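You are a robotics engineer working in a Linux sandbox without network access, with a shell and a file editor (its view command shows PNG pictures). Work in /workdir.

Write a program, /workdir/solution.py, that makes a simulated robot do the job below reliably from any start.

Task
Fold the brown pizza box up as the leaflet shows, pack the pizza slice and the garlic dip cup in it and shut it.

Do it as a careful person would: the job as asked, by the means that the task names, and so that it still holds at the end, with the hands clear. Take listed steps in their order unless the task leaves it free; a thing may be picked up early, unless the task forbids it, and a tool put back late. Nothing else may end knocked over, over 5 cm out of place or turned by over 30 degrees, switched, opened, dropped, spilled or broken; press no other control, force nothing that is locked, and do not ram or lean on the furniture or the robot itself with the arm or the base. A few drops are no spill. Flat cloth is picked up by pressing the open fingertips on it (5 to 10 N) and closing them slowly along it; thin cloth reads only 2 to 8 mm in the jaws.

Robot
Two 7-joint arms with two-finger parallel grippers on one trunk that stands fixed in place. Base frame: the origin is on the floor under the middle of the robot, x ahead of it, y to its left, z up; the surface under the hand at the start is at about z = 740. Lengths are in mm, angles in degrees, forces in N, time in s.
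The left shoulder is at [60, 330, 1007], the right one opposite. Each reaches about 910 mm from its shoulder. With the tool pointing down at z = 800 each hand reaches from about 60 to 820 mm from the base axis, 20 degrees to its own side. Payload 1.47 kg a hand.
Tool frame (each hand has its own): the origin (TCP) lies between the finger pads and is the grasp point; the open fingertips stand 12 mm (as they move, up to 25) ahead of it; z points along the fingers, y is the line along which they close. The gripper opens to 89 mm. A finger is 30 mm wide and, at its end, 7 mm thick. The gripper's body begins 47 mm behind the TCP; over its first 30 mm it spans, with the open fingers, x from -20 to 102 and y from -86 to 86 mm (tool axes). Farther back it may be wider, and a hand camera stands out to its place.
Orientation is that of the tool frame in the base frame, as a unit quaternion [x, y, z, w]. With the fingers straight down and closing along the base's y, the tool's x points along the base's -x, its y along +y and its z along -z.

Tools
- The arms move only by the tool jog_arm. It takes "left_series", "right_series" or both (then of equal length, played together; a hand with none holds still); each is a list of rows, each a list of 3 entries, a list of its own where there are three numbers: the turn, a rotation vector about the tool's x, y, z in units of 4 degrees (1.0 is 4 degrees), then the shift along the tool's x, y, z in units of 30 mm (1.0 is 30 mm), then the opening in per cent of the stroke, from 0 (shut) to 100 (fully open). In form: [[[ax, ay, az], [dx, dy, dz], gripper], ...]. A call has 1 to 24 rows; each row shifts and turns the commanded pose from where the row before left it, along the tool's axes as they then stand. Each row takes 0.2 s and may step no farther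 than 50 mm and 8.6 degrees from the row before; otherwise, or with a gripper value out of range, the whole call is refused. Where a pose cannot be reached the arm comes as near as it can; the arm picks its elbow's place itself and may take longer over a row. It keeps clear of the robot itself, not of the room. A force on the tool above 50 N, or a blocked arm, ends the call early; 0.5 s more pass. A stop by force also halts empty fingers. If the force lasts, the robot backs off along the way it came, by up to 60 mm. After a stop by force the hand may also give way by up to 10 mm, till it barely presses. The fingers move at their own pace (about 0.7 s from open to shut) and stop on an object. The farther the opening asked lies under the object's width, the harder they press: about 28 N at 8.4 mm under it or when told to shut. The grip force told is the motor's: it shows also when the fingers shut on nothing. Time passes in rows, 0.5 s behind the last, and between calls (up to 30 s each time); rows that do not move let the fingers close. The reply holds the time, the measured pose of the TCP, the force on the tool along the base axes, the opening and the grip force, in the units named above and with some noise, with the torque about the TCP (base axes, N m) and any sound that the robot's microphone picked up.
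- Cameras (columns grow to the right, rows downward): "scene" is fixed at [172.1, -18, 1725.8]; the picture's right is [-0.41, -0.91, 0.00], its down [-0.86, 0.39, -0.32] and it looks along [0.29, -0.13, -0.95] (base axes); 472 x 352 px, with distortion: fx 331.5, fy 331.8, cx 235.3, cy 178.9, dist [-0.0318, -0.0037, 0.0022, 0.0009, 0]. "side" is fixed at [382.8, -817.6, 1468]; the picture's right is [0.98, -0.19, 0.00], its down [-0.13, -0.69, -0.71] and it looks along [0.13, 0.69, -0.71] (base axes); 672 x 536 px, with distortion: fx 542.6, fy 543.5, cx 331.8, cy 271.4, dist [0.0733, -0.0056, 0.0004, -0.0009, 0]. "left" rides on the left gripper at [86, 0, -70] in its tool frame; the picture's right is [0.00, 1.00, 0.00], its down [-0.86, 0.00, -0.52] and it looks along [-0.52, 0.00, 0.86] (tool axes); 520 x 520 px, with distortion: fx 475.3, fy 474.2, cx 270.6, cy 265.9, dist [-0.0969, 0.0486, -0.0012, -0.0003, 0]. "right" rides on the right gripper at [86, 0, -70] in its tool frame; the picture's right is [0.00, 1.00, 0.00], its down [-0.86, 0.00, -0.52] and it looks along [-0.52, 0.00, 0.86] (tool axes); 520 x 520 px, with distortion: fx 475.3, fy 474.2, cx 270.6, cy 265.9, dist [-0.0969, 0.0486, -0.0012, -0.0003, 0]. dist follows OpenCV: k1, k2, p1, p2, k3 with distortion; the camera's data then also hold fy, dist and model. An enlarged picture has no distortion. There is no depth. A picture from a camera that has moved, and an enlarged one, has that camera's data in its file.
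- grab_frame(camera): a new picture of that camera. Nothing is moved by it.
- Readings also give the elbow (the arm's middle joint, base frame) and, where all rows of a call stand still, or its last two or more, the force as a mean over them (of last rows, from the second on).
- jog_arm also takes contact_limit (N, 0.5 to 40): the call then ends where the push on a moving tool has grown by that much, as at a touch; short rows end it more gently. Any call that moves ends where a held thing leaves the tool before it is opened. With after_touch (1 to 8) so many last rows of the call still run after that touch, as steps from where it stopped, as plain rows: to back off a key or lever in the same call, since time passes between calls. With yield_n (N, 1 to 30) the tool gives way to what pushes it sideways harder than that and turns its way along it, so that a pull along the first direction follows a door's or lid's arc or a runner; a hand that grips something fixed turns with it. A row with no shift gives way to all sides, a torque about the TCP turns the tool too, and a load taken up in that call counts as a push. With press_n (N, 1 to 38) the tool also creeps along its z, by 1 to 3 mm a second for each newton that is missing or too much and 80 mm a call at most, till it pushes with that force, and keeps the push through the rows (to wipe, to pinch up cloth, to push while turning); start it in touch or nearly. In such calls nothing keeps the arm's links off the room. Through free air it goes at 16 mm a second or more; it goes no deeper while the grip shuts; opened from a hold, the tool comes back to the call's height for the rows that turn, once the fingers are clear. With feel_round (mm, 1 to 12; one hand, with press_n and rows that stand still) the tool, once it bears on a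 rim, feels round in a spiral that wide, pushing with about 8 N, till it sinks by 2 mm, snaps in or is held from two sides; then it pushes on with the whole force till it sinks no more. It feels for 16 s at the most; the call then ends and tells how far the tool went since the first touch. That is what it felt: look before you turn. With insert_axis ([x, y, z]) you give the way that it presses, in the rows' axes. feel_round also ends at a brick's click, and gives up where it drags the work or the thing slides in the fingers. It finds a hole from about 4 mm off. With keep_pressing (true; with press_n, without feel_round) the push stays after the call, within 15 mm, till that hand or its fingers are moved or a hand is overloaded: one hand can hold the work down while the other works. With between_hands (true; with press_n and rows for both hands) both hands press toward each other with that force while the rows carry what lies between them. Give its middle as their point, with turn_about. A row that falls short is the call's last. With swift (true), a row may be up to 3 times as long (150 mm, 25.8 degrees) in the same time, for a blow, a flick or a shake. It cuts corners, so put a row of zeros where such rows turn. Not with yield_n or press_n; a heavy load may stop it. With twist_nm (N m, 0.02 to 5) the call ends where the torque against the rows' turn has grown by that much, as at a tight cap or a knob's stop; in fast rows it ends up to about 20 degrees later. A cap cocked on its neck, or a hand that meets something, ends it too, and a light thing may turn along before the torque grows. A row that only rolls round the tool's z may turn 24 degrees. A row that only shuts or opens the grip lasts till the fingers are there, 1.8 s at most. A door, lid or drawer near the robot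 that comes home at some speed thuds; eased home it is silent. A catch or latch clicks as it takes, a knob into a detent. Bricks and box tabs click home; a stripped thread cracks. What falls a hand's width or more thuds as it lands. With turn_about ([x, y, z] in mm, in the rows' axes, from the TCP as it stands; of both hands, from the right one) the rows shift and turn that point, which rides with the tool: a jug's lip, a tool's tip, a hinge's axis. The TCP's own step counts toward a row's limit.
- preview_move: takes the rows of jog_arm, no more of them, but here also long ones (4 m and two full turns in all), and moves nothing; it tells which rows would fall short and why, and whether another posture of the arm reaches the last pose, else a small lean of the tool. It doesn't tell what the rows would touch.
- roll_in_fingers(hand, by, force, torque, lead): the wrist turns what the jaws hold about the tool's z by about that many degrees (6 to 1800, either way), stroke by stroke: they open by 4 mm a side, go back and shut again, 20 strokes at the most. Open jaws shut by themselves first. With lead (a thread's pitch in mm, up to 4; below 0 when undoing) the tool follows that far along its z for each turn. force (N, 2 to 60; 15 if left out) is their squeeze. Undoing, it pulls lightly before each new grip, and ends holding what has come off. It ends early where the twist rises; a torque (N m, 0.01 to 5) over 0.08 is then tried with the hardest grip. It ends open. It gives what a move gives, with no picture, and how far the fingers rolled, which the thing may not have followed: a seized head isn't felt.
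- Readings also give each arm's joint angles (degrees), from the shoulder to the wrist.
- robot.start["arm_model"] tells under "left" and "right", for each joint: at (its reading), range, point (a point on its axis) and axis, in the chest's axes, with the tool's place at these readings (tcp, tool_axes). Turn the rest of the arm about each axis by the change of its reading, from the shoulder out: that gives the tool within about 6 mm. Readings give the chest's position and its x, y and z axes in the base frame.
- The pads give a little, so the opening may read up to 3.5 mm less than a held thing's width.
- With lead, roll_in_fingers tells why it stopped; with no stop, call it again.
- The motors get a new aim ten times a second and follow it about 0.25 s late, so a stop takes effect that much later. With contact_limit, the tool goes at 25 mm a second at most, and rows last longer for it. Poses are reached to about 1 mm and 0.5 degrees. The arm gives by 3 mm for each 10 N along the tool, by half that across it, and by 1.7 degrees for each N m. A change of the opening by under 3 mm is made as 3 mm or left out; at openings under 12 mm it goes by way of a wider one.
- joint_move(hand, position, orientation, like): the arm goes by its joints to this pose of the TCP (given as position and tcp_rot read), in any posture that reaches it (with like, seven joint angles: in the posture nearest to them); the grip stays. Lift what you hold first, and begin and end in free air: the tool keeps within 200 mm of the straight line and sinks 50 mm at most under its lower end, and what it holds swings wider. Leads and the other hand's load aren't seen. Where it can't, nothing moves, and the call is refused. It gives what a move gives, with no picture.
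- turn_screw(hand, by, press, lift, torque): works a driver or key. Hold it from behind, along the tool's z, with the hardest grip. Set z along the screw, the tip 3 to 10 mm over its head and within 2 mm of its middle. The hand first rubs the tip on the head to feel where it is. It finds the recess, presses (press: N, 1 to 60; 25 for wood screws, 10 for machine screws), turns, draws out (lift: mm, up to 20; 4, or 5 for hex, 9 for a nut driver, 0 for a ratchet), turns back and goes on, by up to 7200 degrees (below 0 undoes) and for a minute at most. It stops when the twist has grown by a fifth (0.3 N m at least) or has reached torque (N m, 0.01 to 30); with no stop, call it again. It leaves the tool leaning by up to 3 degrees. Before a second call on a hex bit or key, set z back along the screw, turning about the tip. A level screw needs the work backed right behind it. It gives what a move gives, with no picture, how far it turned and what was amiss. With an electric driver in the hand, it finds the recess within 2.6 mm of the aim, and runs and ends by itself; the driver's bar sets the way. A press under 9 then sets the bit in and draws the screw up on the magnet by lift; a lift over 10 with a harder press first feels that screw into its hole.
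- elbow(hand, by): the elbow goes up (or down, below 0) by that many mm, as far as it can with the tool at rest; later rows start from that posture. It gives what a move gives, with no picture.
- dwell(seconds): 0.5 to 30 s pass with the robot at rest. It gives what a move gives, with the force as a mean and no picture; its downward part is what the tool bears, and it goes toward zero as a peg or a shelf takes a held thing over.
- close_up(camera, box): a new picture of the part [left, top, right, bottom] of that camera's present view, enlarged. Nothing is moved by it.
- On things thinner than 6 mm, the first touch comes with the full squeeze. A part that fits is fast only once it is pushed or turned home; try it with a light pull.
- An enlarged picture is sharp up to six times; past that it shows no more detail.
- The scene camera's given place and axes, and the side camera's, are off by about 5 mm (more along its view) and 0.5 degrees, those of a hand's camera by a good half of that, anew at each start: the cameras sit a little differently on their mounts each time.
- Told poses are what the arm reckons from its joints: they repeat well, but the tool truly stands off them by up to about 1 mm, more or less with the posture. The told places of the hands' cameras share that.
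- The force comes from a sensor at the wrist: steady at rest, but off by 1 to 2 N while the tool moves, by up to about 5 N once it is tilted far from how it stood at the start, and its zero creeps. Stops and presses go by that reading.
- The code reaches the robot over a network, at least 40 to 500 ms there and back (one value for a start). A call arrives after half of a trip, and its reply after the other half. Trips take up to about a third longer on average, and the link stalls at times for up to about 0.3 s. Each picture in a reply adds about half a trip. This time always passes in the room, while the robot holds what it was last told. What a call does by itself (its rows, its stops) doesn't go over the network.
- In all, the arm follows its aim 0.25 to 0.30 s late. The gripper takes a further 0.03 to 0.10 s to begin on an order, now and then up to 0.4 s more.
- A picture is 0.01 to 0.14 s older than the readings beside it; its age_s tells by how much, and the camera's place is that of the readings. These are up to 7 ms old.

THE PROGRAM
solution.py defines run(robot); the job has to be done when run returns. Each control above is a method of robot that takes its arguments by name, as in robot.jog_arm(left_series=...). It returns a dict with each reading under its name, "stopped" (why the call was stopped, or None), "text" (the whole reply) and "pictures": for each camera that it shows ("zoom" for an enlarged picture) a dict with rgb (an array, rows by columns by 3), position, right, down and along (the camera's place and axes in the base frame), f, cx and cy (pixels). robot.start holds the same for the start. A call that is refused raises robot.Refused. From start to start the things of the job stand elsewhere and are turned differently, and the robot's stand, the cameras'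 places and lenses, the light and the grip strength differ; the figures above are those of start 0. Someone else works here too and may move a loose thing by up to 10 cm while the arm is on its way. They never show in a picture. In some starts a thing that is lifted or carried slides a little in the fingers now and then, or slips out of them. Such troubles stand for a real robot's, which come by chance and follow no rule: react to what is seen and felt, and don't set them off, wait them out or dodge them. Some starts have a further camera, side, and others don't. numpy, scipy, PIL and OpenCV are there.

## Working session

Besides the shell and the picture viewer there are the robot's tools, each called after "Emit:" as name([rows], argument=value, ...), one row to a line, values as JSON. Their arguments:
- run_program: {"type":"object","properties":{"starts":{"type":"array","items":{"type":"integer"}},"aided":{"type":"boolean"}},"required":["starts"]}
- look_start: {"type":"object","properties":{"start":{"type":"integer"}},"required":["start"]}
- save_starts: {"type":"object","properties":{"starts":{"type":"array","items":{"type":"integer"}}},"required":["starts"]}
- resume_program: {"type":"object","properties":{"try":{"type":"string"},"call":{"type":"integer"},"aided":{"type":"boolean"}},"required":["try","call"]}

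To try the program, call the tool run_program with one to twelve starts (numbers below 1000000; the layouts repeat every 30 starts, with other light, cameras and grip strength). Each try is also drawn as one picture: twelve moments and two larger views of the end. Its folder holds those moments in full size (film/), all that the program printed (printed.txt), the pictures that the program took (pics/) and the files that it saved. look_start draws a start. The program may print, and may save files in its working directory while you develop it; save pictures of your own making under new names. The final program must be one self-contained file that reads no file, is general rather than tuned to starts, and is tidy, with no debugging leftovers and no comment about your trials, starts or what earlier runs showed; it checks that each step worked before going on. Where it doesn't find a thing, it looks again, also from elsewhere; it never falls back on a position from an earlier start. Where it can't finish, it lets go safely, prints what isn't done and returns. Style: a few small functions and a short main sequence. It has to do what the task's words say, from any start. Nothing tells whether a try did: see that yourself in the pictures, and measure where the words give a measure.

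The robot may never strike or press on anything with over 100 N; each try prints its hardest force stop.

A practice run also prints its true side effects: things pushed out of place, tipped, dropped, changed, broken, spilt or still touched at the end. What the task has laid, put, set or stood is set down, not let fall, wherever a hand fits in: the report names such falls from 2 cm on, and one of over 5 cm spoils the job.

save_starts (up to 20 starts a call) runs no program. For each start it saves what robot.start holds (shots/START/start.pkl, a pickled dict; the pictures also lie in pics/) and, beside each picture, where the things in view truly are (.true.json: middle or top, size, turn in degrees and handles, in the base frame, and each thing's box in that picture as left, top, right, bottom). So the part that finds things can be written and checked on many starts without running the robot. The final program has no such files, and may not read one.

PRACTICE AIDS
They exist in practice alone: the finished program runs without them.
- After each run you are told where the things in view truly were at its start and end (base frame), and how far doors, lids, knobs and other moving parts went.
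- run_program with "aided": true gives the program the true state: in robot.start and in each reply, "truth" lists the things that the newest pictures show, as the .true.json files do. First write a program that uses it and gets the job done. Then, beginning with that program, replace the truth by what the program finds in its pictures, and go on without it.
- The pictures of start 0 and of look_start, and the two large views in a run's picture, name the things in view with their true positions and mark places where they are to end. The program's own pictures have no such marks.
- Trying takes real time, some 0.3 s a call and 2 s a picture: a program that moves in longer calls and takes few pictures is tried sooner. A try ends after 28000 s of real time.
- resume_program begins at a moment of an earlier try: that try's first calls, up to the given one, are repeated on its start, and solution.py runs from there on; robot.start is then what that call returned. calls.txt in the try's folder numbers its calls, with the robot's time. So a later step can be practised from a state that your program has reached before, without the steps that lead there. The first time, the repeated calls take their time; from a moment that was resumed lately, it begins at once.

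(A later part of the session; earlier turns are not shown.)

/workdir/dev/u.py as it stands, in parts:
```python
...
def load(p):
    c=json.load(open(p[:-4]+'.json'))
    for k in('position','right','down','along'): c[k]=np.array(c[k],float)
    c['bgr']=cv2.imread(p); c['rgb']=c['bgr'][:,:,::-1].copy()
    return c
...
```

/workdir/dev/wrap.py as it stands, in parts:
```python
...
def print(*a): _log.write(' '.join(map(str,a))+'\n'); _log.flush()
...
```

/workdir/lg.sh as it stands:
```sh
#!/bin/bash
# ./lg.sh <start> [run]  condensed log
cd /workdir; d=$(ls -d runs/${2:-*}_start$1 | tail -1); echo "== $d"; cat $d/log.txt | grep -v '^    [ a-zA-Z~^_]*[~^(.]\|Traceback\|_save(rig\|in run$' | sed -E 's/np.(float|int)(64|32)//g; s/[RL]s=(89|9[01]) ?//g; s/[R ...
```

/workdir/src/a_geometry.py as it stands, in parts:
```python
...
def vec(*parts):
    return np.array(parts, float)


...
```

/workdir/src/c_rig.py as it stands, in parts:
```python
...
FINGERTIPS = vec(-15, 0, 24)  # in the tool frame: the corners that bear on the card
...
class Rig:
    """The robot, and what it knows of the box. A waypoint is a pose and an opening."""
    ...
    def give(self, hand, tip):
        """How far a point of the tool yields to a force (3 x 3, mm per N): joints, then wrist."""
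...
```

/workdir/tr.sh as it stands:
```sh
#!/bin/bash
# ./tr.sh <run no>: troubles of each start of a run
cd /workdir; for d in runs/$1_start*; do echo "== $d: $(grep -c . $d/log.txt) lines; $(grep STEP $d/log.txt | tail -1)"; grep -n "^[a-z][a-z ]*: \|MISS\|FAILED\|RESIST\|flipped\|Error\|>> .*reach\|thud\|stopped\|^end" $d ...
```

```bash
cd /workdir; ./tr.sh 071; ls runs | tail -8; ls runs/071_start7
```

```text
== runs/071_start0: 181 lines; STEP 12 near wing #315 t=586 at [ 462.3 -120.9] 0
126:   >> left hand out of reach, approached as far as the arm can: row 3 (row 3: joint 6 at its end (1 is at the shoulder); short by 33.0 mm and 0.0 degrees)
157:RESIST     R p[ -85.  -200.5   28.8] e[0. 0. 0.] F[-0.6 -0.5 -1.1] g88.8 | Rs=91 Ls=90 fw=90 wt=81 iw=98 Rbe=86 Lbe=86 bw=27
158:near wing: something resists the right hand
166:RESIST     R p[ -84.5 -200.1   29.5] e[0. 0. 0.] F[-1.1  0.  -1. ] g88.8 | Rs=91 Ls=90 fw=90 wt=81 iw=98 Rbe=86 Lbe=86 bw=28
167:near wing: something resists the right hand
178:RESIST     R p[ -85.4 -200.6   42.3] e[0. 0. 0.] F[-1.1  0.  -0.7] g88.8 | Rs=91 Ls=90 fw=90 wt=81 iw=98 Rbe=86 Lbe=86 bw=30
179:near wing: something resists the right hand
181:FAILED 12
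== runs/071_start10: 162 lines; STEP 12 near wing #291 t=540 at [ 514.6 -121. ] 0
147:   stopped: stopped in row 5 (left hand): the arm was blocked; the commanded pose is now the measured one
148:near wing: stopped in row 5 (left hand): the arm was blocked; the commanded pose is now the measured one
153:   stopped: stopped in row 5 (left hand): the arm was blocked; the commanded pose is now the measured one
154:near wing: stopped in row 5 (left hand): the arm was blocked; the commanded pose is now the measured one
159:   stopped: stopped in row 5 (left hand): the arm was blocked; the commanded pose is now the measured one
160:near wing: stopped in row 5 (left hand): the arm was blocked; the commanded pose is now the measured one
162:FAILED 12
== runs/071_start16: 265 lines; STEP 18  #522 t=1151 at [ 444.6 -117.7] -0
153:near wing: the panel's edge slips off the finger
161:RESIST     R p[ -84.7 -200.    28.1] e[0. 0. 0.] F[ 1.2 -0.9  0.2] g88.9 | Rs=91 Ls=90 fw=90 wt=83 iw=96 Rbe=86 Lbe=86 bw=26
162:near wing: something resists the right hand
225:MISSED 3   #443 t=977 box[ -0.3 -10.5] yaw-0.2 tilt28 | Rs=91 Ls=90 fw=89 wt=83 iw=96 Rbe=86 Lbe=86 bw=28 Rw=96 Lw=95 fl=68
264:end [-0.1 -0.1] #521 t=1148 box[-0.6  0.7] yaw0.1 | Rfe=90 Lfe=90 fw=89 wt=83 iw=96 Rbe=90 Lbe=89 bw=88 lid=95 Rw=96 Lw=95 fl=85
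== runs/071_start21: 258 lines; STEP 17 shut the lid #440 t=877 at [ 436.8 -131.7] 4
120:   >> left hand out of reach, approached as far as the arm can: row 5 (row 5: joint 6 at its end (1 is at the shoulder); short by 23.0 mm and 0.0 degrees)
200:MISSED 3   #355 t=718 box[  1.  -11.7] yaw-0.3 tilt29 | Rs=91 Ls=89 fw=90 wt=81 iw=98 Rbe=86 Lbe=86 bw=29 Rw=96 Lw=94 fl=69
218:   >> left hand out of reach, approached as far as the arm can: row 10 (row 10: the arm would meet the robot's body; short by 10.0 mm and 1.0 degrees)
219:pack the cup: the left arm does not reach
225:   >> left hand out of reach, approached as far as the arm can: row 10 (row 10: the arm would meet the robot's body; short by 9.0 mm and 1.0 degrees)
226:pack the cup: the left arm does not reach
232:   >> left hand out of reach, approached as far as the arm can: row 10 (row 10: the arm would meet the robot's body; short by 6.0 mm and 1.0 degrees)
251:   stopped: stopped in row 3 (left hand): the force on the tool passed its limit at 54 N (the readings are from after the 
252:shut the lid: stopped in row 3 (left hand): the force on the tool passed its limit at 54 N (the readings are from after the stop); the commanded pose is now the measu
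254:shut the lid: joint_move was refused: it found no way there; nothing moved
256:shut the lid: joint_move was refused: it found no way there; nothing moved
258:FAILED 17
== runs/071_start28: 155 lines; STEP 12 near wing #264 t=503 at [ 521.9 -125.1] 1
140:   stopped: stopped in row 5 (left hand): the arm was blocked; the commanded pose is now the measured one
141:near wing: stopped in row 5 (left hand): the arm was blocked; the commanded pose is now the measured one
146:   stopped: stopped in row 5 (left hand): the arm was blocked; the commanded pose is now the measured one
147:near wing: stopped in row 5 (left hand): the arm was blocked; the commanded pose is now the measured one
152:   stopped: stopped in row 5 (left hand): the arm was blocked; the commanded pose is now the measured one
153:near wing: stopped in row 5 (left hand): the arm was blocked; the commanded pose is now the measured one
155:FAILED 12
== runs/071_start7: 252 lines; STEP 17 shut the lid #416 t=766 at [ 434.8 -112.7] 2
121:   >> left hand out of reach, approached as far as the arm can: row 5 (row 5: joint 6 at its end (1 is at the shoulder); short by 7.0 mm and 0.0 degrees)
205:MISSED 3   #365 t=682 box[-1.  -6.5] yaw0.4 tilt22 | Rs=91 Ls=89 fw=90 wt=81 iw=98 Rbe=86 Lbe=86 bw=21 Rw=95 Lw=94 fl=68
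245:end [0.6 0.6] #446 t=826 box[-1.2  0.3] yaw0.3 | Rfe=90 Lfe=90 fw=89 wt=86 iw=93 Rbe=88 Lbe=87 bw=50 lid=55 Rw=95 Lw=94 fl=-3
246:shut the lid: the lid stands open
248:shut the lid: joint_move was refused: it found no way there; nothing moved
250:shut the lid: joint_move was refused: it found no way there; nothing moved
252:FAILED 17
069_start28
070_start28
071_start0
071_start10
071_start16
071_start21
071_start28
071_start7
calls.txt
film
film.png
g_007.pkl
g_007.png
g_008.pkl
g_008.png
g_010.pkl
g_010.png
g_025.pkl
g_025.png
g_032.pkl
g_032.png
g_033.pkl
g_033.png
g_035.pkl
g_035.png
g_050.pkl
g_050.png
g_057.pkl
g_057.png
g_058.pkl
g_058.png
g_060.pkl
g_060.png
g_061.pkl
g_061.png
g_063.pkl
g_063.png
g_064.pkl
g_064.png
g_066.pkl
g_066.png
g_067.pkl
g_067.png
g_075.pkl
g_075.png
g_099.pkl
g_099.png
g_103.pkl
g_103.png
g_127.pkl
g_127.png
g_139.pkl
g_139.png
g_145.pkl
g_145.png
g_148.pkl
g_148.png
g_154.pkl
g_154.png
g_158.pkl
g_158.png
g_191.pkl
g_191.png
g_224.pkl
g_224.png
g_225.pkl
g_225.png
g_233.pkl
g_233.png
g_239.pkl
g_239.png
g_242.pkl
g_242.png
g_248.pkl
g_248.png
g_254.pkl
g_254.png
g_262.pkl
g_262.png
g_269.pkl
g_269.png
g_278.pkl
g_278.png
g_310.pkl
g_310.png
g_314.pkl
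g_314.png
g_338.pkl
g_338.png
g_341.pkl
g_341.png
g_365.pkl
g_365.png
g_372.pkl
g_372.png
g_376.pkl
g_376.png
g_378.pkl
g_378.png
g_380.pkl
g_380.png
g_382.pkl
g_382.png
g_389.pkl
g_389.png
g_394.pkl
g_394.png
g_396.pkl
g_396.png
g_400.pkl
g_400.png
g_402.pkl
g_402.png
g_404.pkl
g_404.png
g_411.pkl
g_411.png
g_416.pkl
g_416.png
g_418.pkl
g_418.png
g_444.pkl
g_444.png
g_446.pkl
g_446.png
g_457.pkl
g_457.png
g_458.pkl
g_458.png
g_465.pkl
g_465.png
g_466.pkl
g_466.png
g_481.pkl
g_481.png
g_482.pkl
g_482.png
g_489.pkl
g_489.png
g_490.pkl
g_490.png
log.txt
map_10.png
map_4.png
pics
printed.txt
q.txt
solution.py
st_00.pkl
st_01.pkl
st_02.pkl
st_03.pkl
st_04.pkl
st_05.pkl
st_06.pkl
st_07.pkl
st_08.pkl
st_09.pkl
st_10.pkl
st_11.pkl
st_12.pkl
st_13.pkl
st_14.pkl
st_15.pkl
st_16.pkl
st_17.pkl
```

```bash
cd /workdir; ./lg.sh 0 071 | sed -n '/STEP 12/,$p'; ./lg.sh 10 071 | sed -n '/STEP 12/,$p' | head -12; ./lg.sh 28 071 | sed -n '/STEP 12/,$p' | head -8
```

```text
STEP 12 near wing #315 t=586 at [462.3 -120.9] 0
locate 54 #318 t=590 box[0.1 -0.1] yaw0.5 | fw=90 wt=80 iw=98 lid=-2
hold L p[-2.6 -173.7 30.4] F[2.6 -0.3 26.] g37.6 | fw=90 wt=80 iw=98 bw=28
hold L p[-4.2 -174.1 30.1] F[5.3 -2. 31.1] g38.8 | fw=90 wt=80 iw=98 bw=27
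locate 30 #326 t=605 box[-0.7 -10.5] yaw0.5 tilt27 | fw=90 wt=80 iw=98 bw=27
 standing 46
RESIST R p[-85. -200.5 28.8] F[-0.6 -0.5 -1.1] g88.8 | fw=90 wt=81 iw=98 bw=27
near wing: something resists the right hand
TROUBLE #328 t=609 box[-0.7 -10.5] yaw0.5 tilt27 | fw=90 wt=81 iw=98 bw=27
survey 15 #342 t=632 box[-0.4 2.] yaw0.6 | lid=-1
locate 52 #345 t=640 box[0.5 0.2] yaw0.5 | fw=90 wt=81 iw=98 lid=-1
hold L p[-2.2 -174.3 30.7] F[3.8 -0.8 24.1] g37.6 | fw=90 wt=81 iw=98 bw=28
hold L p[-3.3 -174.3 30.2] F[3.2 0.8 32.6] g38.4 | fw=90 wt=81 iw=98 bw=28
locate 30 #353 t=655 box[-0.3 -10.8] yaw0.6 tilt29 | fw=90 wt=81 iw=98 bw=28
 standing 46
RESIST R p[-84.5 -200.1 29.5] F[-1.1 0. -1.] g88.8 | fw=90 wt=81 iw=98 bw=28
near wing: something resists the right hand
TROUBLE #355 t=659 box[-0.3 -10.8] yaw0.6 tilt29 | fw=90 wt=81 iw=98 bw=28
survey 22 #369 t=685 box[-0.9 1.] yaw-0.3 | lid=-1
locate 56 #372 t=691 box[-0. -0.3] yaw-0.4 | fw=90 wt=81 iw=98 lid=-1
hold L p[-2.1 -173.6 30.4] F[3.1 -0.6 24.4] g37.6 | fw=90 wt=81 iw=98 bw=29
hold L p[-3.4 -173.6 30.3] F[4.4 -1.1 32.2] g38.8 | fw=90 wt=81 iw=98 bw=29
locate 30 #380 t=707 box[-0.9 -11.6] yaw-0.4 tilt29 | fw=90 wt=81 iw=98 bw=29
 standing 45
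 lift z0=6.1 at=-11.3 F0=[-0.5 -0.4 0.6] F=[-4.8 1.8 -3.2]
 z=4.6 F=[-1.2 -0.1 -0.4] fw=90 wt=81 iw=98 bw=29
released #388 t=720 box[-9.9 -15.5] yaw-0.4 tilt30 | fw=90 wt=81 iw=98 bw=30
RESIST R p[-85.4 -200.6 42.3] F[-1.1 0. -0.7] g88.8 | fw=90 wt=81 iw=98 bw=30
near wing: something resists the right hand
TROUBLE #390 t=723 box[-9.9 -15.5] yaw-0.4 tilt30 | fw=90 wt=81 iw=98 bw=30
FAILED 12
STEP 12 near wing #291 t=540 at [514.6 -121.] 0
locate 56 #294 t=544 box[1. 0.7] yaw-0.2 | fw=90 wt=80 iw=99 Lbe=85 lid=-1
hold L p[-2.3 -173.3 28.9] F[1.3 0.1 23.9] g38.0 | fw=90 wt=80 iw=99 Lbe=85 bw=29
 stopped: stopped in row 5 (left hand): the arm was blocked; the commanded pose is now the measured one
near wing: stopped in row 5 (left hand): the arm was blocked; the commanded pose is now the measured one
TROUBLE #300 t=558 box[0.9 -11.3] yaw-0.2 tilt29 | fw=90 wt=80 iw=99 Lbe=85 bw=29
survey 49 #314 t=578 box[0.4 4.2] yaw-0.3 | lid=-1
locate 56 #317 t=583 box[0.9 1.5] yaw-0.3 | fw=90 wt=80 iw=99 Lbe=85 lid=-1
hold L p[-3.2 -173.5 29.1] F[0.4 1. 24.4] g37.7 | fw=90 wt=80 iw=99 Lbe=85 bw=28
 stopped: stopped in row 5 (left hand): the arm was blocked; the commanded pose is now the measured one
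near wing: stopped in row 5 (left hand): the arm was blocked; the commanded pose is now the measured one
TROUBLE #323 t=596 box[0.9 -9.5] yaw-0.3 tilt28 | fw=90 wt=80 iw=99 Lbe=85 bw=28
STEP 12 near wing #264 t=503 at [521.9 -125.1] 1
locate 56 #267 t=508 box[0. -0.8] yaw-0.5 | fw=90 wt=81 iw=98 lid=-2
hold L p[-0.6 -173.3 30.1] F[2.7 0.4 23.8] g38.0 | fw=90 wt=81 iw=98 bw=29
 stopped: stopped in row 5 (left hand): the arm was blocked; the commanded pose is now the measured one
near wing: stopped in row 5 (left hand): the arm was blocked; the commanded pose is now the measured one
TROUBLE #273 t=523 box[0.9 -13.8] yaw-0.5 tilt29 | fw=90 wt=81 iw=98 bw=29
survey 59 #287 t=544 box[-0.3 1.] yaw-0.0 | lid=-1
locate 56 #290 t=550 box[-0.3 0.2] yaw-0.5 | fw=90 wt=81 iw=98 lid=-1
```

```bash
cd /workdir; ./lg.sh 16 071 | sed -n '/STEP 12/,$p'
```

```text
STEP 12 near wing #286 t=645 at [447.5 -118.5] 1
locate 56 #289 t=650 box[0. 0.1] yaw-0.2 | fw=90 wt=83 iw=96 lid=-1
hold L p[-1. -172.6 29.8] F[2.2 -1.6 25.1] g38.4 | fw=90 wt=83 iw=96 bw=27
hold L p[-2.8 -172.9 29.3] F[3.9 -1.4 32.5] g39.5 | fw=90 wt=83 iw=96 bw=26
locate 30 #297 t=669 box[-0.8 -8.8] yaw-0.2 tilt26 | fw=90 wt=83 iw=96 bw=26
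 standing 45
 lift z0=5.2 at=-12.2 F0=[1. -0.3 0.2] F=[-4.4 1.2 -1.8]
 z=7.3 F=[-0.1 -0.1 -0.2] fw=90 wt=83 iw=96 bw=26
released #305 t=686 box[-0.8 -8.8] yaw-0.2 tilt26 | fw=90 wt=83 iw=96 bw=26
 lift z0=6.5 at=-12.2 F0=[0.8 -0.2 0.3] F=[-4. 0.7 -2.3]
 z=6.3 F=[0.3 -0.1 -0.3] fw=90 wt=83 iw=96 bw=26
released #313 t=701 box[-0.8 -8.8] yaw-0.2 tilt26 | fw=90 wt=83 iw=96 bw=26
near wing: the panel's edge slips off the finger
TROUBLE #313 t=701 box[-0.8 -8.8] yaw-0.2 tilt26 | fw=90 wt=83 iw=96 bw=26
survey 105 #326 t=730 box[-1.6 1.4] yaw-0.3 | lid=-1
locate 56 #329 t=739 box[-0.5 0.2] yaw-0.1 | fw=90 wt=83 iw=96 lid=-1
hold L p[-4. -173.4 29.9] F[2.5 0.1 25.9] g38.8 | fw=90 wt=83 iw=96 bw=26
hold L p[-5.7 -173.8 29.3] F[4.9 -0.4 31.8] g39.5 | fw=90 wt=83 iw=96 bw=26
locate 30 #337 t=756 box[-0.5 -8.7] yaw-0.2 tilt26 | fw=90 wt=83 iw=96 bw=26
 standing 45
RESIST R p[-84.7 -200. 28.1] F[1.2 -0.9 0.2] g88.9 | fw=90 wt=83 iw=96 bw=26
near wing: something resists the right hand
TROUBLE #339 t=762 box[-0.5 -8.7] yaw-0.2 tilt26 | fw=90 wt=83 iw=96 bw=26
survey 107 #353 t=794 box[-1.5 1.5] yaw-0.3 | lid=-1
locate 56 #356 t=801 box[-0.5 0.4] yaw-0.2 | fw=90 wt=83 iw=96 lid=-1
hold L p[-1.4 -172.2 30.1] F[2.6 -0. 25.8] g38.0 | fw=90 wt=83 iw=96 bw=28
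hold L p[-2.7 -172.5 29.4] F[3.6 -0.5 33.1] g38.8 | fw=90 wt=83 iw=96 bw=28
locate 30 #364 t=817 box[-0.6 -10.6] yaw-0.2 tilt28 | fw=90 wt=83 iw=96 bw=28
 standing 45
 lift z0=-0.2 at=-0.8 F0=[1. -0.4 0.] F=[-16.8 0. 4.9]
 z=6.5 F=[-14.4 1. -0.6] fw=89 wt=83 iw=96 bw=28 Rw=10
 z=11.1 F=[-16. -1. -4.] fw=89 wt=83 iw=96 bw=28 Rw=16
 z=16.5 F=[-16.7 0.7 3.] fw=89 wt=83 iw=96 bw=28 Rw=25
 z=21.8 F=[-16.4 -0.3 4.1] fw=89 wt=83 iw=96 bw=28 Rw=34
released #375 t=839 box[-0.6 -10.6] yaw-0.2 tilt28 | fw=89 wt=83 iw=96 bw=28 Rw=13
edge R p[-77.3 -237.1 22.7] F[-0.7 0.3 -0.1] g88.9 | fw=89 wt=83 iw=96 bw=28 Rw=13
hook R p[-54.9 -236.8 50.7] e[-2.9 0.3 0.6] F[-6.1 -1.1 3.] g89.3 | fw=89 wt=83 iw=96 bw=28 Rw=66
 141 R p[-15.1 -236.8 43.8] e[-1.8 0.4 0.5] F[-3.7 0.3 2.1] g88.9 | fw=89 wt=83 iw=96 bw=28 Rw=137
 147 R p[-12.7 -236.3 41.7] e[-1.5 0.9 1.] F[-3.8 -0.4 1.9] g88.9 | fw=89 wt=83 iw=96 bw=28 Rw=143
 153 R p[-10.4 -236.6 38.9] e[-1. 0.6 1.] F[-3.1 0.9 2.1] g88.9 | fw=89 wt=83 iw=96 bw=28 Rw=149
 159 R p[-8.8 -236.7 36.3] e[-0.9 0.5 1.5] F[-2.7 0.8 2.5] g88.9 | fw=89 wt=83 iw=96 bw=28 Rw=154
 165 R p[-7.5 -236.6 32.9] e[-0.7 0.6 1.2] F[-1.9 -0.2 3.1] g88.9 | fw=89 wt=83 iw=96 bw=28 Rw=162
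bent R p[-7.4 -236.6 32.8] e[-0.6 0.6 1.1] F[-1.9 -0.2 2.8] g88.9 | fw=89 wt=83 iw=96 bw=28 Rw=162
locate 30 #388 t=866 box[-0.4 -10.5] yaw-0.2 tilt28 | fw=89 wt=83 iw=96 bw=28 Rw=96
 standing 97
STEP 13 far wing #388 t=866 at [444.3 -119.5] 0
hold L p[-1.8 -171.3 29.4] F[-2.6 -2.4 31.8] g37.6 | fw=89 wt=83 iw=96 bw=28 Rw=96
hold L p[-1. -171.3 29.6] F[-5.5 0.6 33.3] g38.4 | fw=89 wt=83 iw=96 bw=28 Rw=96
locate 30 #392 t=872 box[-0.5 -10.6] yaw-0.2 tilt28 | fw=89 wt=83 iw=96 bw=28 Rw=96
 standing 46
 lift z0=-0.1 at=-1.9 F0=[0.6 0.1 -0.1] F=[17.7 0.7 2.2]
 z=5.6 F=[15.3 -1.8 -1.7] wt=83 iw=96 bw=28 Rw=96 Lw=9
 z=10.8 F=[16.6 0.4 -1.] wt=83 iw=96 bw=28 Rw=96 Lw=17
 z=16.3 F=[16.3 -0.6 1.8] wt=83 iw=96 bw=28 Rw=96 Lw=25
 z=21.1 F=[16.2 0.8 3.8] wt=83 iw=96 bw=28 Rw=96 Lw=33
released #403 t=894 box[-0.5 -10.6] yaw-0.2 tilt28 | wt=83 iw=96 bw=28 Rw=96 Lw=13
edge R p[76.6 -238.5 22.2] F[2.1 -0.1 0.5] g88.9 | wt=83 iw=96 bw=28 Rw=96 Lw=13
hook R p[53.3 -238.4 51.1] e[2. 0.1 1.5] F[6.1 0.1 0.8] g88.9 | wt=83 iw=96 bw=28 Rw=96 Lw=68
 141 R p[14.2 -238.3 45.1] e[0.9 -1.1 1.8] F[3.3 -1.7 3.3] g88.9 | fw=89 wt=83 iw=96 bw=28 Rw=96 Lw=135
 147 R p[11.9 -238.1 42.4] e[0.7 -0.9 1.7] F[2.5 -1.4 3.7] g88.9 | fw=89 wt=83 iw=96 bw=28 Rw=96 Lw=141
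 153 R p[10. -237.5 39.5] e[0.6 -0.2 1.6] F[1.9 -1.8 4.] g88.9 | fw=89 wt=83 iw=96 bw=28 Rw=96 Lw=147
 159 R p[8.4 -237.7 36.7] e[0.5 -0.4 1.9] F[1.9 -1. 3.8] g88.9 | fw=89 wt=83 iw=96 bw=28 Rw=96 Lw=153
 165 R p[7. -237.5 33.1] e[0.2 -0.2 1.4] F[1.3 -1.2 4.] g89.3 | fw=89 wt=83 iw=96 bw=28 Rw=96 Lw=160
bent R p[6.9 -237.4 33.] e[0.1 -0.1 1.3] F[1.3 -1.3 3.7] g89.3 | fw=89 wt=83 iw=96 bw=28 Rw=96 Lw=161
locate 28 #416 t=922 box[-0.5 -10.7] yaw-0.2 tilt28 | fw=89 wt=83 iw=96 bw=28 Rw=96 Lw=95
 standing 97
STEP 14 lid flap #416 t=922 at [444.5 -119.3] 0
hold L p[-1.6 -171.9 29.5] F[-1.1 5.2 32.3] g38.8 | fw=89 wt=83 iw=96 bw=28 Rw=96 Lw=95
locate 30 #419 t=927 box[-0.3 -10.5] yaw-0.2 tilt28 | fw=89 wt=83 iw=96 bw=28 Rw=96 Lw=95
 standing 30
 lift z0=0.0 at=-1.8 F0=[0.8 -0. 0.] F=[1.2 -17.5 1.8]
 z=6.2 F=[-0.9 -15.8 0.] fw=89 wt=83 iw=96 bw=28 Rw=96 Lw=95 fl=10
 z=12.1 F=[-1.8 -15.5 1.2] fw=89 wt=83 iw=96 bw=28 Rw=96 Lw=95 fl=19
 z=18.4 F=[-0.8 -16.1 4.2] fw=89 wt=83 iw=96 bw=28 Rw=96 Lw=95 fl=28
 z=23.0 F=[-1.3 -15.4 6.8] fw=89 wt=83 iw=96 bw=28 Rw=96 Lw=95 fl=37
released #430 t=950 box[-0.3 -10.5] yaw-0.2 tilt28 | fw=89 wt=83 iw=96 bw=28 Rw=96 Lw=95 fl=14
edge R p[-19.6 -306.9 19.6] F[0.8 -0. -0.2] g88.9 | fw=89 wt=83 iw=96 bw=28 Rw=96 Lw=95 fl=14
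hook R p[-19.5 -282.5 47.5] e[0.1 -1.5 -0.2] F[0.1 -3.8 1.] g88.9 | fw=89 wt=83 iw=96 bw=28 Rw=96 Lw=95 fl=70
 115 R p[-24. -284.2 60.7] e[0.3 -1. 0.1] F[-0.6 -2.2 1.9] g30.4 | fw=89 wt=83 iw=96 bw=28 Rw=96 Lw=95 fl=115
 115 R p[-24. -284.2 60.6] e[0.3 -1. 0.] F[-0. -2.1 2.3] g30.4 | fw=89 wt=83 iw=96 bw=28 Rw=96 Lw=95 fl=115
 115 R p[-24. -284.2 60.6] e[0.3 -1. 0.] F[1. -2.2 1.2] g30.4 | fw=89 wt=83 iw=96 bw=28 Rw=96 Lw=95 fl=115
 115 R p[-24. -284.2 60.6] e[0.3 -1. 0.] F[0.9 -2.3 0.9] g30.4 | fw=89 wt=83 iw=96 bw=28 Rw=96 Lw=95 fl=115
 115 R p[-24. -284.2 60.6] e[0.3 -1. 0.] F[0.8 -2.4 0.9] g30.4 | fw=89 wt=83 iw=96 bw=28 Rw=96 Lw=95 fl=115
bent R p[-24. -284.2 60.6] e[0.3 -1. 0.] F[0.9 -2.4 0.9] g30.4 | fw=89 wt=83 iw=96 bw=28 Rw=96 Lw=95 fl=116
MISSED 3 #443 t=977 box[-0.3 -10.5] yaw-0.2 tilt28 | fw=89 wt=83 iw=96 bw=28 Rw=96 Lw=95 fl=68
 standing 68
STEP 15 pack the slice #448 t=989 at [444.3 -119.5] 0
locate 56 #450 t=990 box[-0.9 1.] yaw-0.1 | fw=89 wt=83 iw=96 lid=-1 Rw=96 Lw=95 fl=68
food #450 pizza slice - true(box)[57.3 194.9 10.] yaw37 tilt0
 seen 0 
food #456 pizza slice true(box)[57.3 194.9 10.] yaw37 tilt0 err[0.5 -0.1] -0.7
grip 6.1 L p[57.9 195.3 27.4] e[0.1 0.5 1.6] F[-0.2 -1.3 2.5] g44.5 | fw=89 wt=83 iw=96 lid=-1 Rw=96 Lw=95 fl=68
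over 6.4 L p[-32.8 -5. 112.3] e[-0.8 1. -1.1] F[-0.2 -0.9 -1.] g44.5 | fw=89 wt=83 iw=96 bw=30 Rw=96 fl=68
food #464 pizza slice - true(box)[-33. -5. 95.] yaw90 tilt1
down 5.8 L p[-31.9 -4.9 30.1] F[-0.2 -1. 0.1] g44.5 | fw=89 wt=83 iw=96 bw=30 lid=-1 fl=68
locate 56 #469 t=1032 box[-0.6 1.1] yaw-0.1 | fw=89 wt=83 iw=96 lid=-1 Rw=96 Lw=95 fl=68
food #469 pizza slice - true(box)[-31.6 -4.9 13.] yaw90 tilt0
 seen 261 [-28.7 1.5 22.6]
STEP 16 pack the cup #469 t=1032 at [444.6 -119.1] 0
locate 56 #471 t=1034 box[-0.6 1.1] yaw-0.1 | fw=89 wt=83 iw=96 lid=-1 Rw=96 Lw=95 fl=68
food #471 dip cup - true(box)[-110.4 140.2 12.] yaw24 tilt0
 seen 0 
food #477 dip cup true(box)[-110.4 140.2 12.] yaw24 tilt0 err[1. -1.] 21.0
grip 18.9 L p[-109.8 138.8 27.2] e[-0.4 -0.4 0.2] F[-0.6 -0.7 2.2] g47.5 | fw=89 wt=83 iw=96 lid=-1 Rw=96 Lw=95 fl=68
over 18.6 L p[36.2 -4.6 114.6] e[0.2 1.4 -0.] F[-0.1 -0.7 -0.8] g47.5 | fw=89 wt=83 iw=96 bw=30 Lw=95 fl=68
food #486 dip cup - true(box)[34.4 -5. 99.] yaw93 tilt1
down 18.7 L p[36.2 -5.3 30.4] F[-0.4 -0.7 0.3] g47.5 | fw=89 wt=83 iw=96 bw=30 Lw=95 fl=68
locate 56 #491 t=1077 box[-0.8 1.3] yaw-0.1 | fw=89 wt=83 iw=96 lid=-1 Rw=96 Lw=95 fl=68
food #491 dip cup - true(box)[35.2 -5.7 15.] yaw93 tilt0
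 seen 409 [35.8 -6.2 26.6]
STEP 17 shut the lid #491 t=1077 at [444.8 -119.3] 0
locate 56 #493 t=1079 box[-0.7 1.1] yaw-0.1 | fw=89 wt=83 iw=96 lid=-1 Rw=96 Lw=95 fl=68
90 L p[-0.1 121.6 45.6] e[-0.1 0.6 0.6] F[-0.2 -0.6 -0.1] g50.2 R p[0.8 -137.7 210.2] e[0.8 0.5 0.7] F[0.7 -0.3 0.2] g50.2 | fw=90 wt=83 iw=96 bw=80 lid=6 Rw=96 Lw=95 fl=68
70 L p[-0.1 122. 45.7] e[-0.1 1. 0.7] F[-0.5 1.4 0.] g50.2 R p[1. -63.6 91.4] e[1. -0.1 1.4] F[0.8 -2.2 2.6] g50.2 | fw=90 wt=83 iw=96 bw=90 lid=66 Rw=96 Lw=95 fl=68
tuck L p[-0.2 94. 98.5] e[-0.2 1.5 0.7] F[0.7 2.2 0.2] g50.2 R p[1.2 -63.9 91.3] e[1.2 -0.4 1.3] F[0.4 -2.2 2.1] g50.2 | fw=89 wt=83 iw=96 bw=85 lid=73 Rw=96 Lw=95 fl=110
in75 L p[-0.1 96.5 85.9] e[-0.1 1. 0.3] F[0.4 1.7 -1.1] g50.2 R p[1.1 -60. 88.7] e[1.1 0.7 2.6] F[-0.3 -2.2 5.7] g50.5 | fw=89 wt=83 iw=96 bw=87 lid=76 Rw=96 Lw=95 fl=113
in79 L p[-0.3 98.1 74.7] e[-0.3 1.3 0.5] F[0.1 1.6 -0.9] g50.2 R p[1.4 -59. 86.1] e[1.4 0.3 2.4] F[-0.1 -1.9 6.5] g50.5 | fw=89 wt=83 iw=96 bw=87 lid=80 Rw=96 Lw=95 fl=112
out L p[-0.1 65.7 125.3] e[-0.1 1.6 0.4] F[-0.1 -0.4 -0.1] g50.2 R p[1.3 -58.5 85.6] e[1.3 0.8 1.9] F[0.5 -0.2 3.8] g50.2 | fw=89 wt=83 iw=96 bw=87 lid=81 Rw=96 Lw=95 fl=92
down83 L p[-0.5 68.3 98.2] e[-0.5 0.5 0.5] F[-0.1 -0.8 0.] g50.2 R p[1.3 -57.9 82.1] e[1.3 0.1 0.9] F[1.6 -0.5 2.7] g50.2 | fw=89 wt=83 iw=96 bw=87 lid=86 Rw=96 Lw=95 fl=91
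down87 L p[-0.2 69.3 86.8] e[-0.2 0.4 0.2] F[-0. -0.7 0.1] g50.2 R p[1.1 -56.6 79.8] e[1.1 0.3 1.2] F[1.3 -0.1 2.2] g50.2 | fw=89 wt=83 iw=96 bw=87 lid=90 Rw=96 Lw=95 fl=89
down90 L p[-0.1 69.7 78.8] e[-0.1 0.5 0.6] F[-0.1 -0.7 -0.3] g50.2 R p[1.5 -55.6 77.7] e[1.5 0.5 1.1] F[0.4 -0.5 2.7] g50.2 | fw=89 wt=83 iw=96 bw=88 lid=92 Rw=96 Lw=95 fl=88
top L p[0.2 69.6 71.9] e[0.1 -0. 1.8] F[-1. 0.2 4.2] g50.2 R p[1.4 -55.4 77.2] e[1.4 0.7 0.6] F[0.7 -0.2 0.2] g50.2 | fw=89 wt=83 iw=96 bw=88 lid=95 Rw=96 Lw=95 fl=85
locate 56 #519 t=1145 box[-0.6 0.7] yaw0.1 | fw=89 wt=83 iw=96 bw=88 lid=95 Rw=96 Lw=95 fl=85
end [-0.1 -0.1] #521 t=1148 box[-0.6 0.7] yaw0.1 | fw=89 wt=83 iw=96 bw=88 lid=95 Rw=96 Lw=95 fl=85
STEP 18 #522 t=1151 at [444.6 -117.7] -0
```

```bash
cd /workdir; cat > dev/gv.py <<'E'
import sys,re,pickle,numpy as np
src=''.join(open(f'src/{f}').read() for f in('a_geometry.py','b_vision.py','c_rig.py'))
src='\n'.join(l for l in src.split('\n') if not l.endswith('#D'))
exec(src)
np.set_printoptions(precision=1,suppress=True)
st=pickle.load(open('shots/0/start.pkl','rb'))
class R: start=st
for run,ns in [(a.split(':')[0],map(int,a.split(':')[1].split(','))) for a in sys.argv[1:]]:
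    L={int(l.split()[0]):l for l in open(f'runs/{run}/q.txt')}
    for n in ns:
        v=[eval(x) for x in re.findall(r'\[[^\]]*\]',L[n])]
        rig=Rig(R); rig.reading.update({'left_joint angles':v[0],'right_joint angles':v[1],'left_position':v[2],'left_tcp_rot':v[3],'right_position':v[4],'right_tcp_rot':v[5]})
        g=rig.give('left',FINGERTIPS)
        for F in (vec(6,0,32),vec(-6,0,32),vec(0,0,32),vec(0,6,32)): print(run,n,F,g@F,f'{norm(g@F):.1f}',end=' | ')
        print(v[2])
E
python3 dev/gv.py 071_start10:299 071_start28:272 071_start0:324 071_start16:295,390 071_start7:40,276 071_start21:300; ./lg.sh 28 070 | sed -n '/STEP 12/,/STEP 15/p' | grep -v "^ 1[0-9][0-9] " | cut -c1-130
```

```text
071_start10 299 [ 6.  0. 32.] [12.4 -6.3 32.7] 35.5 | 071_start10 299 [-6.  0. 32.] [  1.7 -10.   30. ] 31.7 | 071_start10 299 [ 0.  0. 32.] [ 7.  -8.2 31.4] 33.2 | 071_start10 299 [ 0.  6. 32.] [ 8.9 -4.6 29.8] 31.5 | [511.2, -294.1, 768.9]
071_start28 272 [ 6.  0. 32.] [12.4 -6.  33.4] 36.1 | 071_start28 272 [-6.  0. 32.] [ 2.2 -9.7 30.6] 32.2 | 071_start28 272 [ 0.  0. 32.] [ 7.3 -7.9 32. ] 33.7 | 071_start28 272 [ 0.  6. 32.] [ 9.1 -4.2 30.5] 32.1 | [521.8, -298.5, 770.1]
071_start0 324 [ 6.  0. 32.] [11. -7. 30.] 32.7 | 071_start0 324 [-6.  0. 32.] [ -0.5 -10.6  28. ] 30.0 | 071_start0 324 [ 0.  0. 32.] [ 5.2 -8.8 29. ] 30.8 | 071_start0 324 [ 0.  6. 32.] [ 7.  -5.3 27.4] 28.8 | [459.1, -294.1, 770.1]
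071_start16 295 [ 6.  0. 32.] [10.6 -7.3 29.1] 31.8 | 071_start16 295 [-6.  0. 32.] [ -1.  -10.6  27.3] 29.3 | 071_start16 295 [ 0.  0. 32.] [ 4.8 -8.9 28.2] 30.0 | 071_start16 295 [ 0.  6. 32.] [ 6.4 -5.6 26.5] 27.9 | [442.9, -290.0, 769.3]
071_start16 390 [ 6.  0. 32.] [11.3 -6.8 29.5] 32.3 | 071_start16 390 [-6.  0. 32.] [ -0.5 -10.6  27.5] 29.5 | 071_start16 390 [ 0.  0. 32.] [ 5.4 -8.7 28.5] 30.3 | 071_start16 390 [ 0.  6. 32.] [ 7.3 -5.1 26.9] 28.3 | [443.9, -290.8, 769.6]
071_start7 40 [ 6.  0. 32.] [10.5 -3.2 17.6] 20.7 | 071_start7 40 [-6.  0. 32.] [ 3. -5. 15.] 16.1 | 071_start7 40 [ 0.  0. 32.] [ 6.8 -4.1 16.3] 18.1 | 071_start7 40 [ 0.  6. 32.] [ 7.7  0.1 15.5] 17.3 | [428.0, 39.9, 776.7]
071_start7 276 [ 6.  0. 32.] [10.3 -7.8 28.9] 31.7 | 071_start7 276 [-6.  0. 32.] [ -1.1 -10.7  27.2] 29.3 | 071_start7 276 [ 0.  0. 32.] [ 4.6 -9.2 28.1] 29.9 | 071_start7 276 [ 0.  6. 32.] [ 6.1 -5.9 26.3] 27.7 | [433.8, -286.3, 768.6]
071_start21 300 [ 6.  0. 32.] [11.4 -6.8 30.4] 33.2 | 071_start21 300 [-6.  0. 32.] [ -0.2 -10.4  28.3] 30.2 | 071_start21 300 [ 0.  0. 32.] [ 5.6 -8.6 29.4] 31.1 | 071_start21 300 [ 0.  6. 32.] [ 7.4 -5.1 27.8] 29.2 | [446.1, -304.2, 769.1]
```

```bash
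cd /workdir; ./lg.sh 7 071 | sed -n '/STEP 17/,$p'; ./lg.sh 21 071 | sed -n '/STEP 17/,$p'; sed -n '290,302p' runs/071_start10/calls.txt | cut -c1-260
```

```text
STEP 17 shut the lid #416 t=766 at [434.8 -112.7] 2
locate 51 #418 t=767 box[-1.6 0.5] yaw0.4 | fw=90 wt=81 iw=98 lid=-1 Rw=95 Lw=94 fl=68
90 L p[-0.4 121.4 45.3] e[-0.4 0.4 0.3] F[1. 0.8 0.4] g50.0 R p[0.3 -138. 210.1] e[0.3 0.3 0.6] F[-0.7 0.7 -2.2] g50.0 | fw=90 wt=81 iw=98 bw=80 lid=7 Rw=95 Lw=94 fl=68
70 L p[-0.5 121.9 45.5] e[-0.5 0.9 0.5] F[0.9 3.1 0.3] g50.4 R p[0.5 -63.5 91.9] e[0.5 -0.1 1.9] F[-0.1 -0.4 1.1] g50.0 | fw=90 wt=81 iw=98 bw=90 lid=65 Rw=95 Lw=94 fl=68
tuck L p[0.1 93.5 98.8] e[0.1 1. 1.] F[0.8 3.8 1.] g50.4 R p[0.5 -64. 91.5] e[0.5 -0.6 1.5] F[-0.6 -0.8 0.2] g50.0 | fw=90 wt=81 iw=98 bw=87 lid=71 Rw=95 Lw=94 fl=112
in75 L p[-0.1 96.6 85.8] e[-0.1 1.1 0.2] F[1. 3.3 0.2] g50.0 R p[0.7 -60.6 88.6] e[0.7 0.1 2.5] F[-1.6 -0.7 3.1] g50.0 | fw=90 wt=81 iw=98 bw=88 lid=74 Rw=95 Lw=94 fl=114
in79 L p[0.1 98.4 74.8] e[0.1 1.7 0.6] F[1.1 3. -0.2] g50.0 R p[0.8 -58.7 86.3] e[0.8 0.6 2.6] F[-1.7 -1.2 3.5] g50.0 | fw=90 wt=81 iw=98 bw=89 lid=77 Rw=95 Lw=94 fl=115
out L p[0.3 65.5 125.5] e[0.3 1.4 0.6] F[0.8 1. 0.3] g50.0 R p[0.2 -58.8 85.3] e[0.2 0.5 1.6] F[-0.2 1.7 1.3] g50.0 | fw=90 wt=81 iw=98 bw=89 lid=79 Rw=95 Lw=94 fl=69
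down83 L p[-0.2 68.9 97.9] e[-0.2 1.1 0.2] F[0.7 1. 0.7] g50.0 R p[0.4 -57.6 82.5] e[0.4 0.4 1.3] F[-0.7 1.3 -0.1] g50.0 | fw=90 wt=81 iw=98 bw=90 lid=83 Rw=95 Lw=94 fl=62
down87 L p[-0.1 69.7 88.4] e[-0.1 0.8 1.8] F[0.5 2.1 3.1] g50.4 R p[1. -56.6 80.1] e[1. 0.3 1.5] F[-0.6 1.8 0.5] g50.0 | fw=90 wt=81 iw=98 bw=90 lid=86 Rw=95 Lw=94 fl=41
down90 L p[0.5 69.6 82.] e[0.5 0.4 3.8] F[-0.2 2.8 8.7] g50.8 R p[0.9 -56.3 78.8] e[0.9 -0.2 2.2] F[-1.3 -0.8 3.7] g50.0 | fw=90 wt=81 iw=98 bw=90 lid=88 Rw=95 Lw=94 fl=11
top L p[-0. 69.7 79.9] e[-0.4 -0.2 1.7] F[0.8 1.4 4.6] g50.0 R p[0.8 -56.7 78.5] e[0.8 -0.6 1.9] F[-0.6 0.5 -0.5] g50.0 | bw=87 lid=92 Rw=95 Lw=94 fl=-11
locate 56 #444 t=824 box[-1.2 0.3] yaw0.3 | lid=55 Rw=95 Lw=94 fl=-3
end [0.6 0.6] #446 t=826 box[-1.2 0.3] yaw0.3 | bw=50 lid=55 Rw=95 Lw=94 fl=-3
shut the lid: the lid stands open
TROUBLE #446 t=826 box[-1.2 0.3] yaw0.3 | bw=50 lid=55 Rw=95 Lw=94 fl=-3
shut the lid: joint_move was refused: it found no way there; nothing moved
TROUBLE #470 t=861 box[-1.2 0.3] yaw0.3 | lid=55 Rw=95 Lw=94 fl=-3
shut the lid: joint_move was refused: it found no way there; nothing moved
TROUBLE #494 t=890 box[-1.2 0.3] yaw0.3 | lid=55 Rw=95 Lw=94 fl=-3
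FAILED 17
STEP 17 shut the lid #440 t=877 at [436.8 -131.7] 4
locate 55 #442 t=878 box[-0.1 0.7] yaw-0.1 | fw=90 wt=81 iw=98 bw=28 Rw=96 Lw=94
90 L p[-0.7 121.1 45.3] e[-0.7 0.1 0.3] F[-2.7 -2.3 1.7] g50.2 R p[-0.8 -137.7 210.5] e[-0.8 0.5 1.] F[-0.9 -0.4 0.4] g49.5 | fw=90 wt=81 iw=98 bw=81 lid=6 Rw=96 Lw=94 fl=69
70 L p[-0.6 121.5 45.6] e[-0.6 0.5 0.6] F[-2.7 0.1 1.8] g50.5 R p[0.3 -64.2 91.8] e[0.3 -0.8 1.8] F[-0.3 -2. 2.5] g50.2 | fw=90 wt=82 iw=98 bw=90 lid=66 Rw=96 Lw=94 fl=69
tuck L p[-0.5 93.5 98.6] e[-0.5 1. 0.8] F[-2. 1.4 1.5] g50.5 R p[0.3 -64.4 91.6] e[0.3 -1. 1.6] F[-0.4 -2. 1.6] g49.5 | fw=90 wt=82 iw=98 bw=86 lid=72 Rw=96 Lw=94 fl=113
in75 L p[-0.4 96.3 85.8] e[-0.4 0.8 0.2] F[-2.3 0.9 0.6] g50.5 R p[0.3 -61.1 88.7] e[0.3 -0.4 2.6] F[-0.7 -2.4 4.8] g50.2 | fw=90 wt=82 iw=98 bw=88 lid=75 Rw=96 Lw=94 fl=115
in79 L p[-0.2 98. 74.7] e[-0.2 1.3 0.5] F[-1.8 0.2 0.9] g50.5 R p[0.3 -59.9 86.2] e[0.3 -0.6 2.5] F[0.1 -1.5 4.7] g50.2 | fw=90 wt=82 iw=98 bw=88 lid=79 Rw=96 Lw=94 fl=114
out L p[-0.9 65.2 125.5] e[-0.9 1.1 0.6] F[-1.9 -1.7 0.9] g50.2 R p[0.1 -59.6 86.4] e[0.1 -0.3 2.7] F[-0.2 -0.5 5.3] g50.2 | fw=89 wt=82 iw=98 bw=89 lid=78 Rw=96 Lw=94 fl=91
down83 L p[-0.3 64.3 111.8] e[-0.3 -3.5 14.1] F[-6.5 -1. 26.8] g52.8 R p[1. -61.1 85.5] e[1. -3. 4.3] F[-1.4 -5.2 8.4] g50.5 | fw=89 wt=95 iw=84 bw=86 lid=81 Rw=96 Lw=94 fl=88
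down87 L p[0.1 63.8 110.6] e[0.1 -5.1 24.] F[-9.9 3.2 46.8] g56.1 R p[1.1 -60.6 85.3] e[1.1 -3.7 6.7] F[-2.3 -6.4 13.1] g51.2 | fw=89 wt=95 iw=84 bw=86 lid=81 Rw=96 Lw=94 fl=88
 stopped: stopped in row 3 (left hand): the force on the tool passed its limit at 54 N (the readings are from after the 
shut the lid: stopped in row 3 (left hand): the force on the tool passed its limit at 54 N (the readings are from after the stop); the commanded pose is now the measured one
TROUBLE #458 t=915 box[0.1 2.7] yaw-0.1 | fw=89 wt=95 iw=84 bw=86 lid=81 Rw=96 Lw=94 fl=88
shut the lid: joint_move was refused: it found no way there; nothing moved
TROUBLE #482 t=956 box[0.1 2.7] yaw-0.1 | lid=81
shut the lid: joint_move was refused: it found no way there; nothing moved
TROUBLE #506 t=989 box[0.1 2.7] yaw-0.1 | lid=81
FAILED 17
290 538.6 s jog_arm
291 540.0 s jog_arm
292 543.1 s jog_arm
293 544.3 s jog_arm
294 544.3 s grab_frame
295 545.8 s jog_arm
296 548.7 s jog_arm
297 552.1 s jog_arm
298 553.8 s jog_arm
299 555.4 s jog_arm
300 557.5 s jog_arm
301 558.4 s jog_arm
302 559.6 s jog_arm
```

```bash
cd /workdir; sed -n '455,472p' runs/071_start7/calls.txt | cut -c1-100; sed -n '464,469p' runs/071_start7/q.txt | cut -c1-230; ./lg.sh 21 071 | sed -n '/STEP 16/,/STEP 17/p' | cut -c1-150; python3 - <<'E'
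import json,glob,numpy as np
for s in range(30):
    f=glob.glob(f'shots/{s}/pics/*scene*.true.json') or glob.glob(f'shots/{s}/**/*.true.json',recursive=True)
    t=json.load(open(f[0])); t=t['things'] if isinstance(t,dict) else t
    o=[]
    for x in t:
        if x['name'] in('pizza slice','garlic dip cup'): o.append(f"{x['name'][:5]} {x['centre'][0]:.0f},{x['centre'][1]:.0f} d={np.hypot(x['centre'][0]-60,x['centre'][1]-330):.0f}")
    print(s,*o,sep=' | ')
E
```

```text
455 842.2 s joint_move
456 843.7 s jog_arm
457 843.7 s grab_frame
458 844.0 s grab_frame
459 846.3 s jog_arm
460 848.2 s joint_move
461 850.5 s jog_arm
462 851.3 s jog_arm
463 853.0 s joint_move
464 854.4 s jog_arm
465 854.5 s grab_frame
466 854.7 s grab_frame
467 856.9 s jog_arm
468 858.5 s joint_move
469 859.9 s jog_arm
470 860.7 s jog_arm
471 862.2 s jog_arm
472 863.1 s jog_arm
463 joint_move [16.2, -14.7, -29.3, 90.3, 24.4, 107.9, -95.5] [35.5, -20.8, -35.2, 94.6, 19.5, 100.8, -84.0] [419.9, 327.8, 1235.7] [-0.681, 0.682, -0.189, -0.189] [419.8, -277.0, 1235.8] [0.681, 0.681, 0.189, -0.189]
464 jog_arm [16.2, -14.7, -29.3, 90.3, 24.4, 107.9, -95.5] [35.5, -20.7, -35.3, 94.5, 19.6, 100.8, -84.0] [419.9, 327.9, 1235.7] [-0.681, 0.682, -0.189, -0.189] [420.1, -277.2, 1235.9] [0.682, 0.681, 0.189, -0.189]
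465 grab_frame [16.2, -14.7, -29.3, 90.3, 24.4, 107.9, -95.5] [35.5, -20.7, -35.3, 94.5, 19.6, 100.8, -84.0] [419.9, 327.9, 1235.7] [-0.681, 0.682, -0.189, -0.189] [420.1, -277.2, 1235.9] [0.682, 0.681, 0.189, -0.189]
466 grab_frame [16.2, -14.7, -29.3, 90.3, 24.4, 107.9, -95.5] [35.5, -20.7, -35.3, 94.5, 19.6, 100.8, -84.0] [419.9, 327.9, 1235.7] [-0.681, 0.682, -0.189, -0.189] [420.1, -277.2, 1235.9] [0.682, 0.681, 0.189, -0.189]
467 jog_arm [16.2, -14.7, -29.3, 90.3, 24.4, 107.9, -95.5] [35.5, -20.7, -35.3, 94.5, 19.6, 100.8, -84.0] [419.9, 327.9, 1235.7] [-0.681, 0.682, -0.189, -0.189] [420.0, -277.2, 1235.9] [0.682, 0.681, 0.189, -0.189]
468 joint_move [15.8, 12.6, -13.0, 63.7, 34.2, 100.1, -79.6] [35.5, -20.7, -35.3, 94.5, 19.6, 100.8, -84.1] [560.2, 147.4, 1235.1] [-0.681, 0.682, -0.188, -0.189] [420.3, -277.7, 1236.1] [0.682, 0.681, 0.189, -0.189]
STEP 16 pack the cup #381 t=772 at [436.4 -131.6] 4
locate 56 #383 t=774 box[0.7 0.4] yaw-0.3 | fw=90 wt=81 iw=98 lid=-1 Rw=96 Lw=94 fl=69
food #383 dip cup - true(box)[-76.1 315.9 12.] yaw125 tilt0
 seen 0 
 >> left hand out of reach, approached as far as the arm can: row 10 (row 10: the arm would meet the robot's body; short by 10.0 mm and 1.0 degrees)
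pack the cup: the left arm does not reach
TROUBLE #388 t=786 box[0.7 0.4] yaw-0.3 | fw=90 wt=81 iw=98 bw=28 lid=-1 Rw=96 Lw=94 fl=69
survey 55 #400 t=803 box[-1.5 0.3] yaw0.2 | lid=-1 Rw=96 Lw=94 fl=69
locate 56 #402 t=809 box[0.9 0.5] yaw-0.2 | fw=90 wt=81 iw=98 bw=28 Rw=96 Lw=94
food #402 dip cup - true(box)[-76.3 316. 12.] yaw125 tilt0
 seen 0 
 >> left hand out of reach, approached as far as the arm can: row 10 (row 10: the arm would meet the robot's body; short by 9.0 mm and 1.0 degrees)
pack the cup: the left arm does not reach
TROUBLE #407 t=818 box[0.9 0.5] yaw-0.2 | fw=90 wt=81 iw=98 lid=-1 Rw=96 Lw=94 fl=69
survey 55 #419 t=833 box[-1.6 0.3] yaw0.3 | lid=-1 Rw=96 Lw=94 fl=69
locate 56 #421 t=838 box[0.8 0.7] yaw-0.2 | fw=90 wt=81 iw=98 bw=28 Rw=96 Lw=94
food #421 dip cup - true(box)[-76.1 316.2 12.] yaw125 tilt0
 seen 0 
 >> left hand out of reach, approached as far as the arm can: row 10 (row 10: the arm would meet the robot's body; short by 6.0 mm and 1.0 degrees)
food #427 dip cup true(box)[-76.1 316.2 12.] yaw125 tilt0 err[-1. 0.] -39.0
grip 6.2 L p[-76.7 315.8 27.5] e[0.4 -0.5 0.5] F[-0.2 -0.6 0.6] g47.5 | fw=90 wt=81 iw=98 Rw=96 Lw=94 fl=69
over 6.1 L p[36. -6. 115.1] e[-0. -0. 0.5] F[0.1 -0.6 0.] g47.5 | fw=90 wt=81 iw=98 bw=28 lid=-1 Lw=94
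food #435 dip cup - true(box)[35.4 -5.9 100.] yaw178 tilt0
down 6.3 L p[35.8 -6.2 30.3] F[0.2 -0.4 0.] g47.5 | fw=90 wt=81 iw=98 bw=28 lid=-1 Lw=94
locate 56 #440 t=877 box[0.2 0.7] yaw-0.3 | fw=90 wt=81 iw=98 bw=28 Rw=96 Lw=94
food #440 dip cup - true(box)[34.9 -5.9 15.] yaw178 tilt0
 seen 434 [35. -6.2 26.6]
STEP 17 shut the lid #440 t=877 at [436.8 -131.7] 4
0 | pizza 671,59 d=668 | garli 447,171 d=418
1 | pizza 629,47 d=635 | garli 530,166 d=498
2 | pizza 547,105 d=536 | garli 598,-4 d=633
3 | pizza 549,148 d=522 | garli 389,4 d=463
4 | pizza 548,257 d=493 | garli 502,82 d=507
5 | pizza 702,68 d=693 | garli 407,78 d=429
6 | pizza 576,300 d=517 | garli 412,248 d=361
7 | pizza 632,328 d=572 | garli 461,267 d=406
8 | pizza 538,156 d=509 | garli 488,259 d=434
9 | pizza 679,131 d=650 | garli 510,240 d=459
10 | pizza 577,204 d=532 | garli 476,120 d=466
11 | pizza 543,119 d=527 | garli 413,119 d=411
12 | pizza 573,193 d=531 | garli 404,149 d=389
13 | pizza 493,158 d=466 | garli 434,63 d=460
14 | pizza 651,331 d=591 | garli 382,245 d=333
15 | pizza 549,188 d=509 | garli 412,173 d=385
16 | pizza 502,76 d=510 | garli 334,21 d=413
17 | pizza 537,212 d=491 | garli 374,197 d=341
18 | pizza 494,156 d=468 | garli 467,281 d=410
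19 | pizza 528,315 d=468 | garli 536,229 d=487
20 | pizza 546,120 d=529 | garli 363,241 d=316
21 | pizza 467,212 d=424 | garli 337,178 d=316
22 | pizza 648,172 d=609 | garli 421,157 d=400
23 | pizza 540,57 d=552 | garli 441,182 d=409
24 | pizza 422,181 d=391 | garli 628,233 d=576
25 | pizza 594,136 d=568 | garli 419,87 d=434
26 | pizza 365,185 d=338 | garli 536,110 d=524
27 | pizza 727,180 d=684 | garli 488,358 d=429
28 | pizza 776,80 d=758 | garli 593,333 d=533
29 | pizza 541,122 d=524 | garli 679,32 d=687
```

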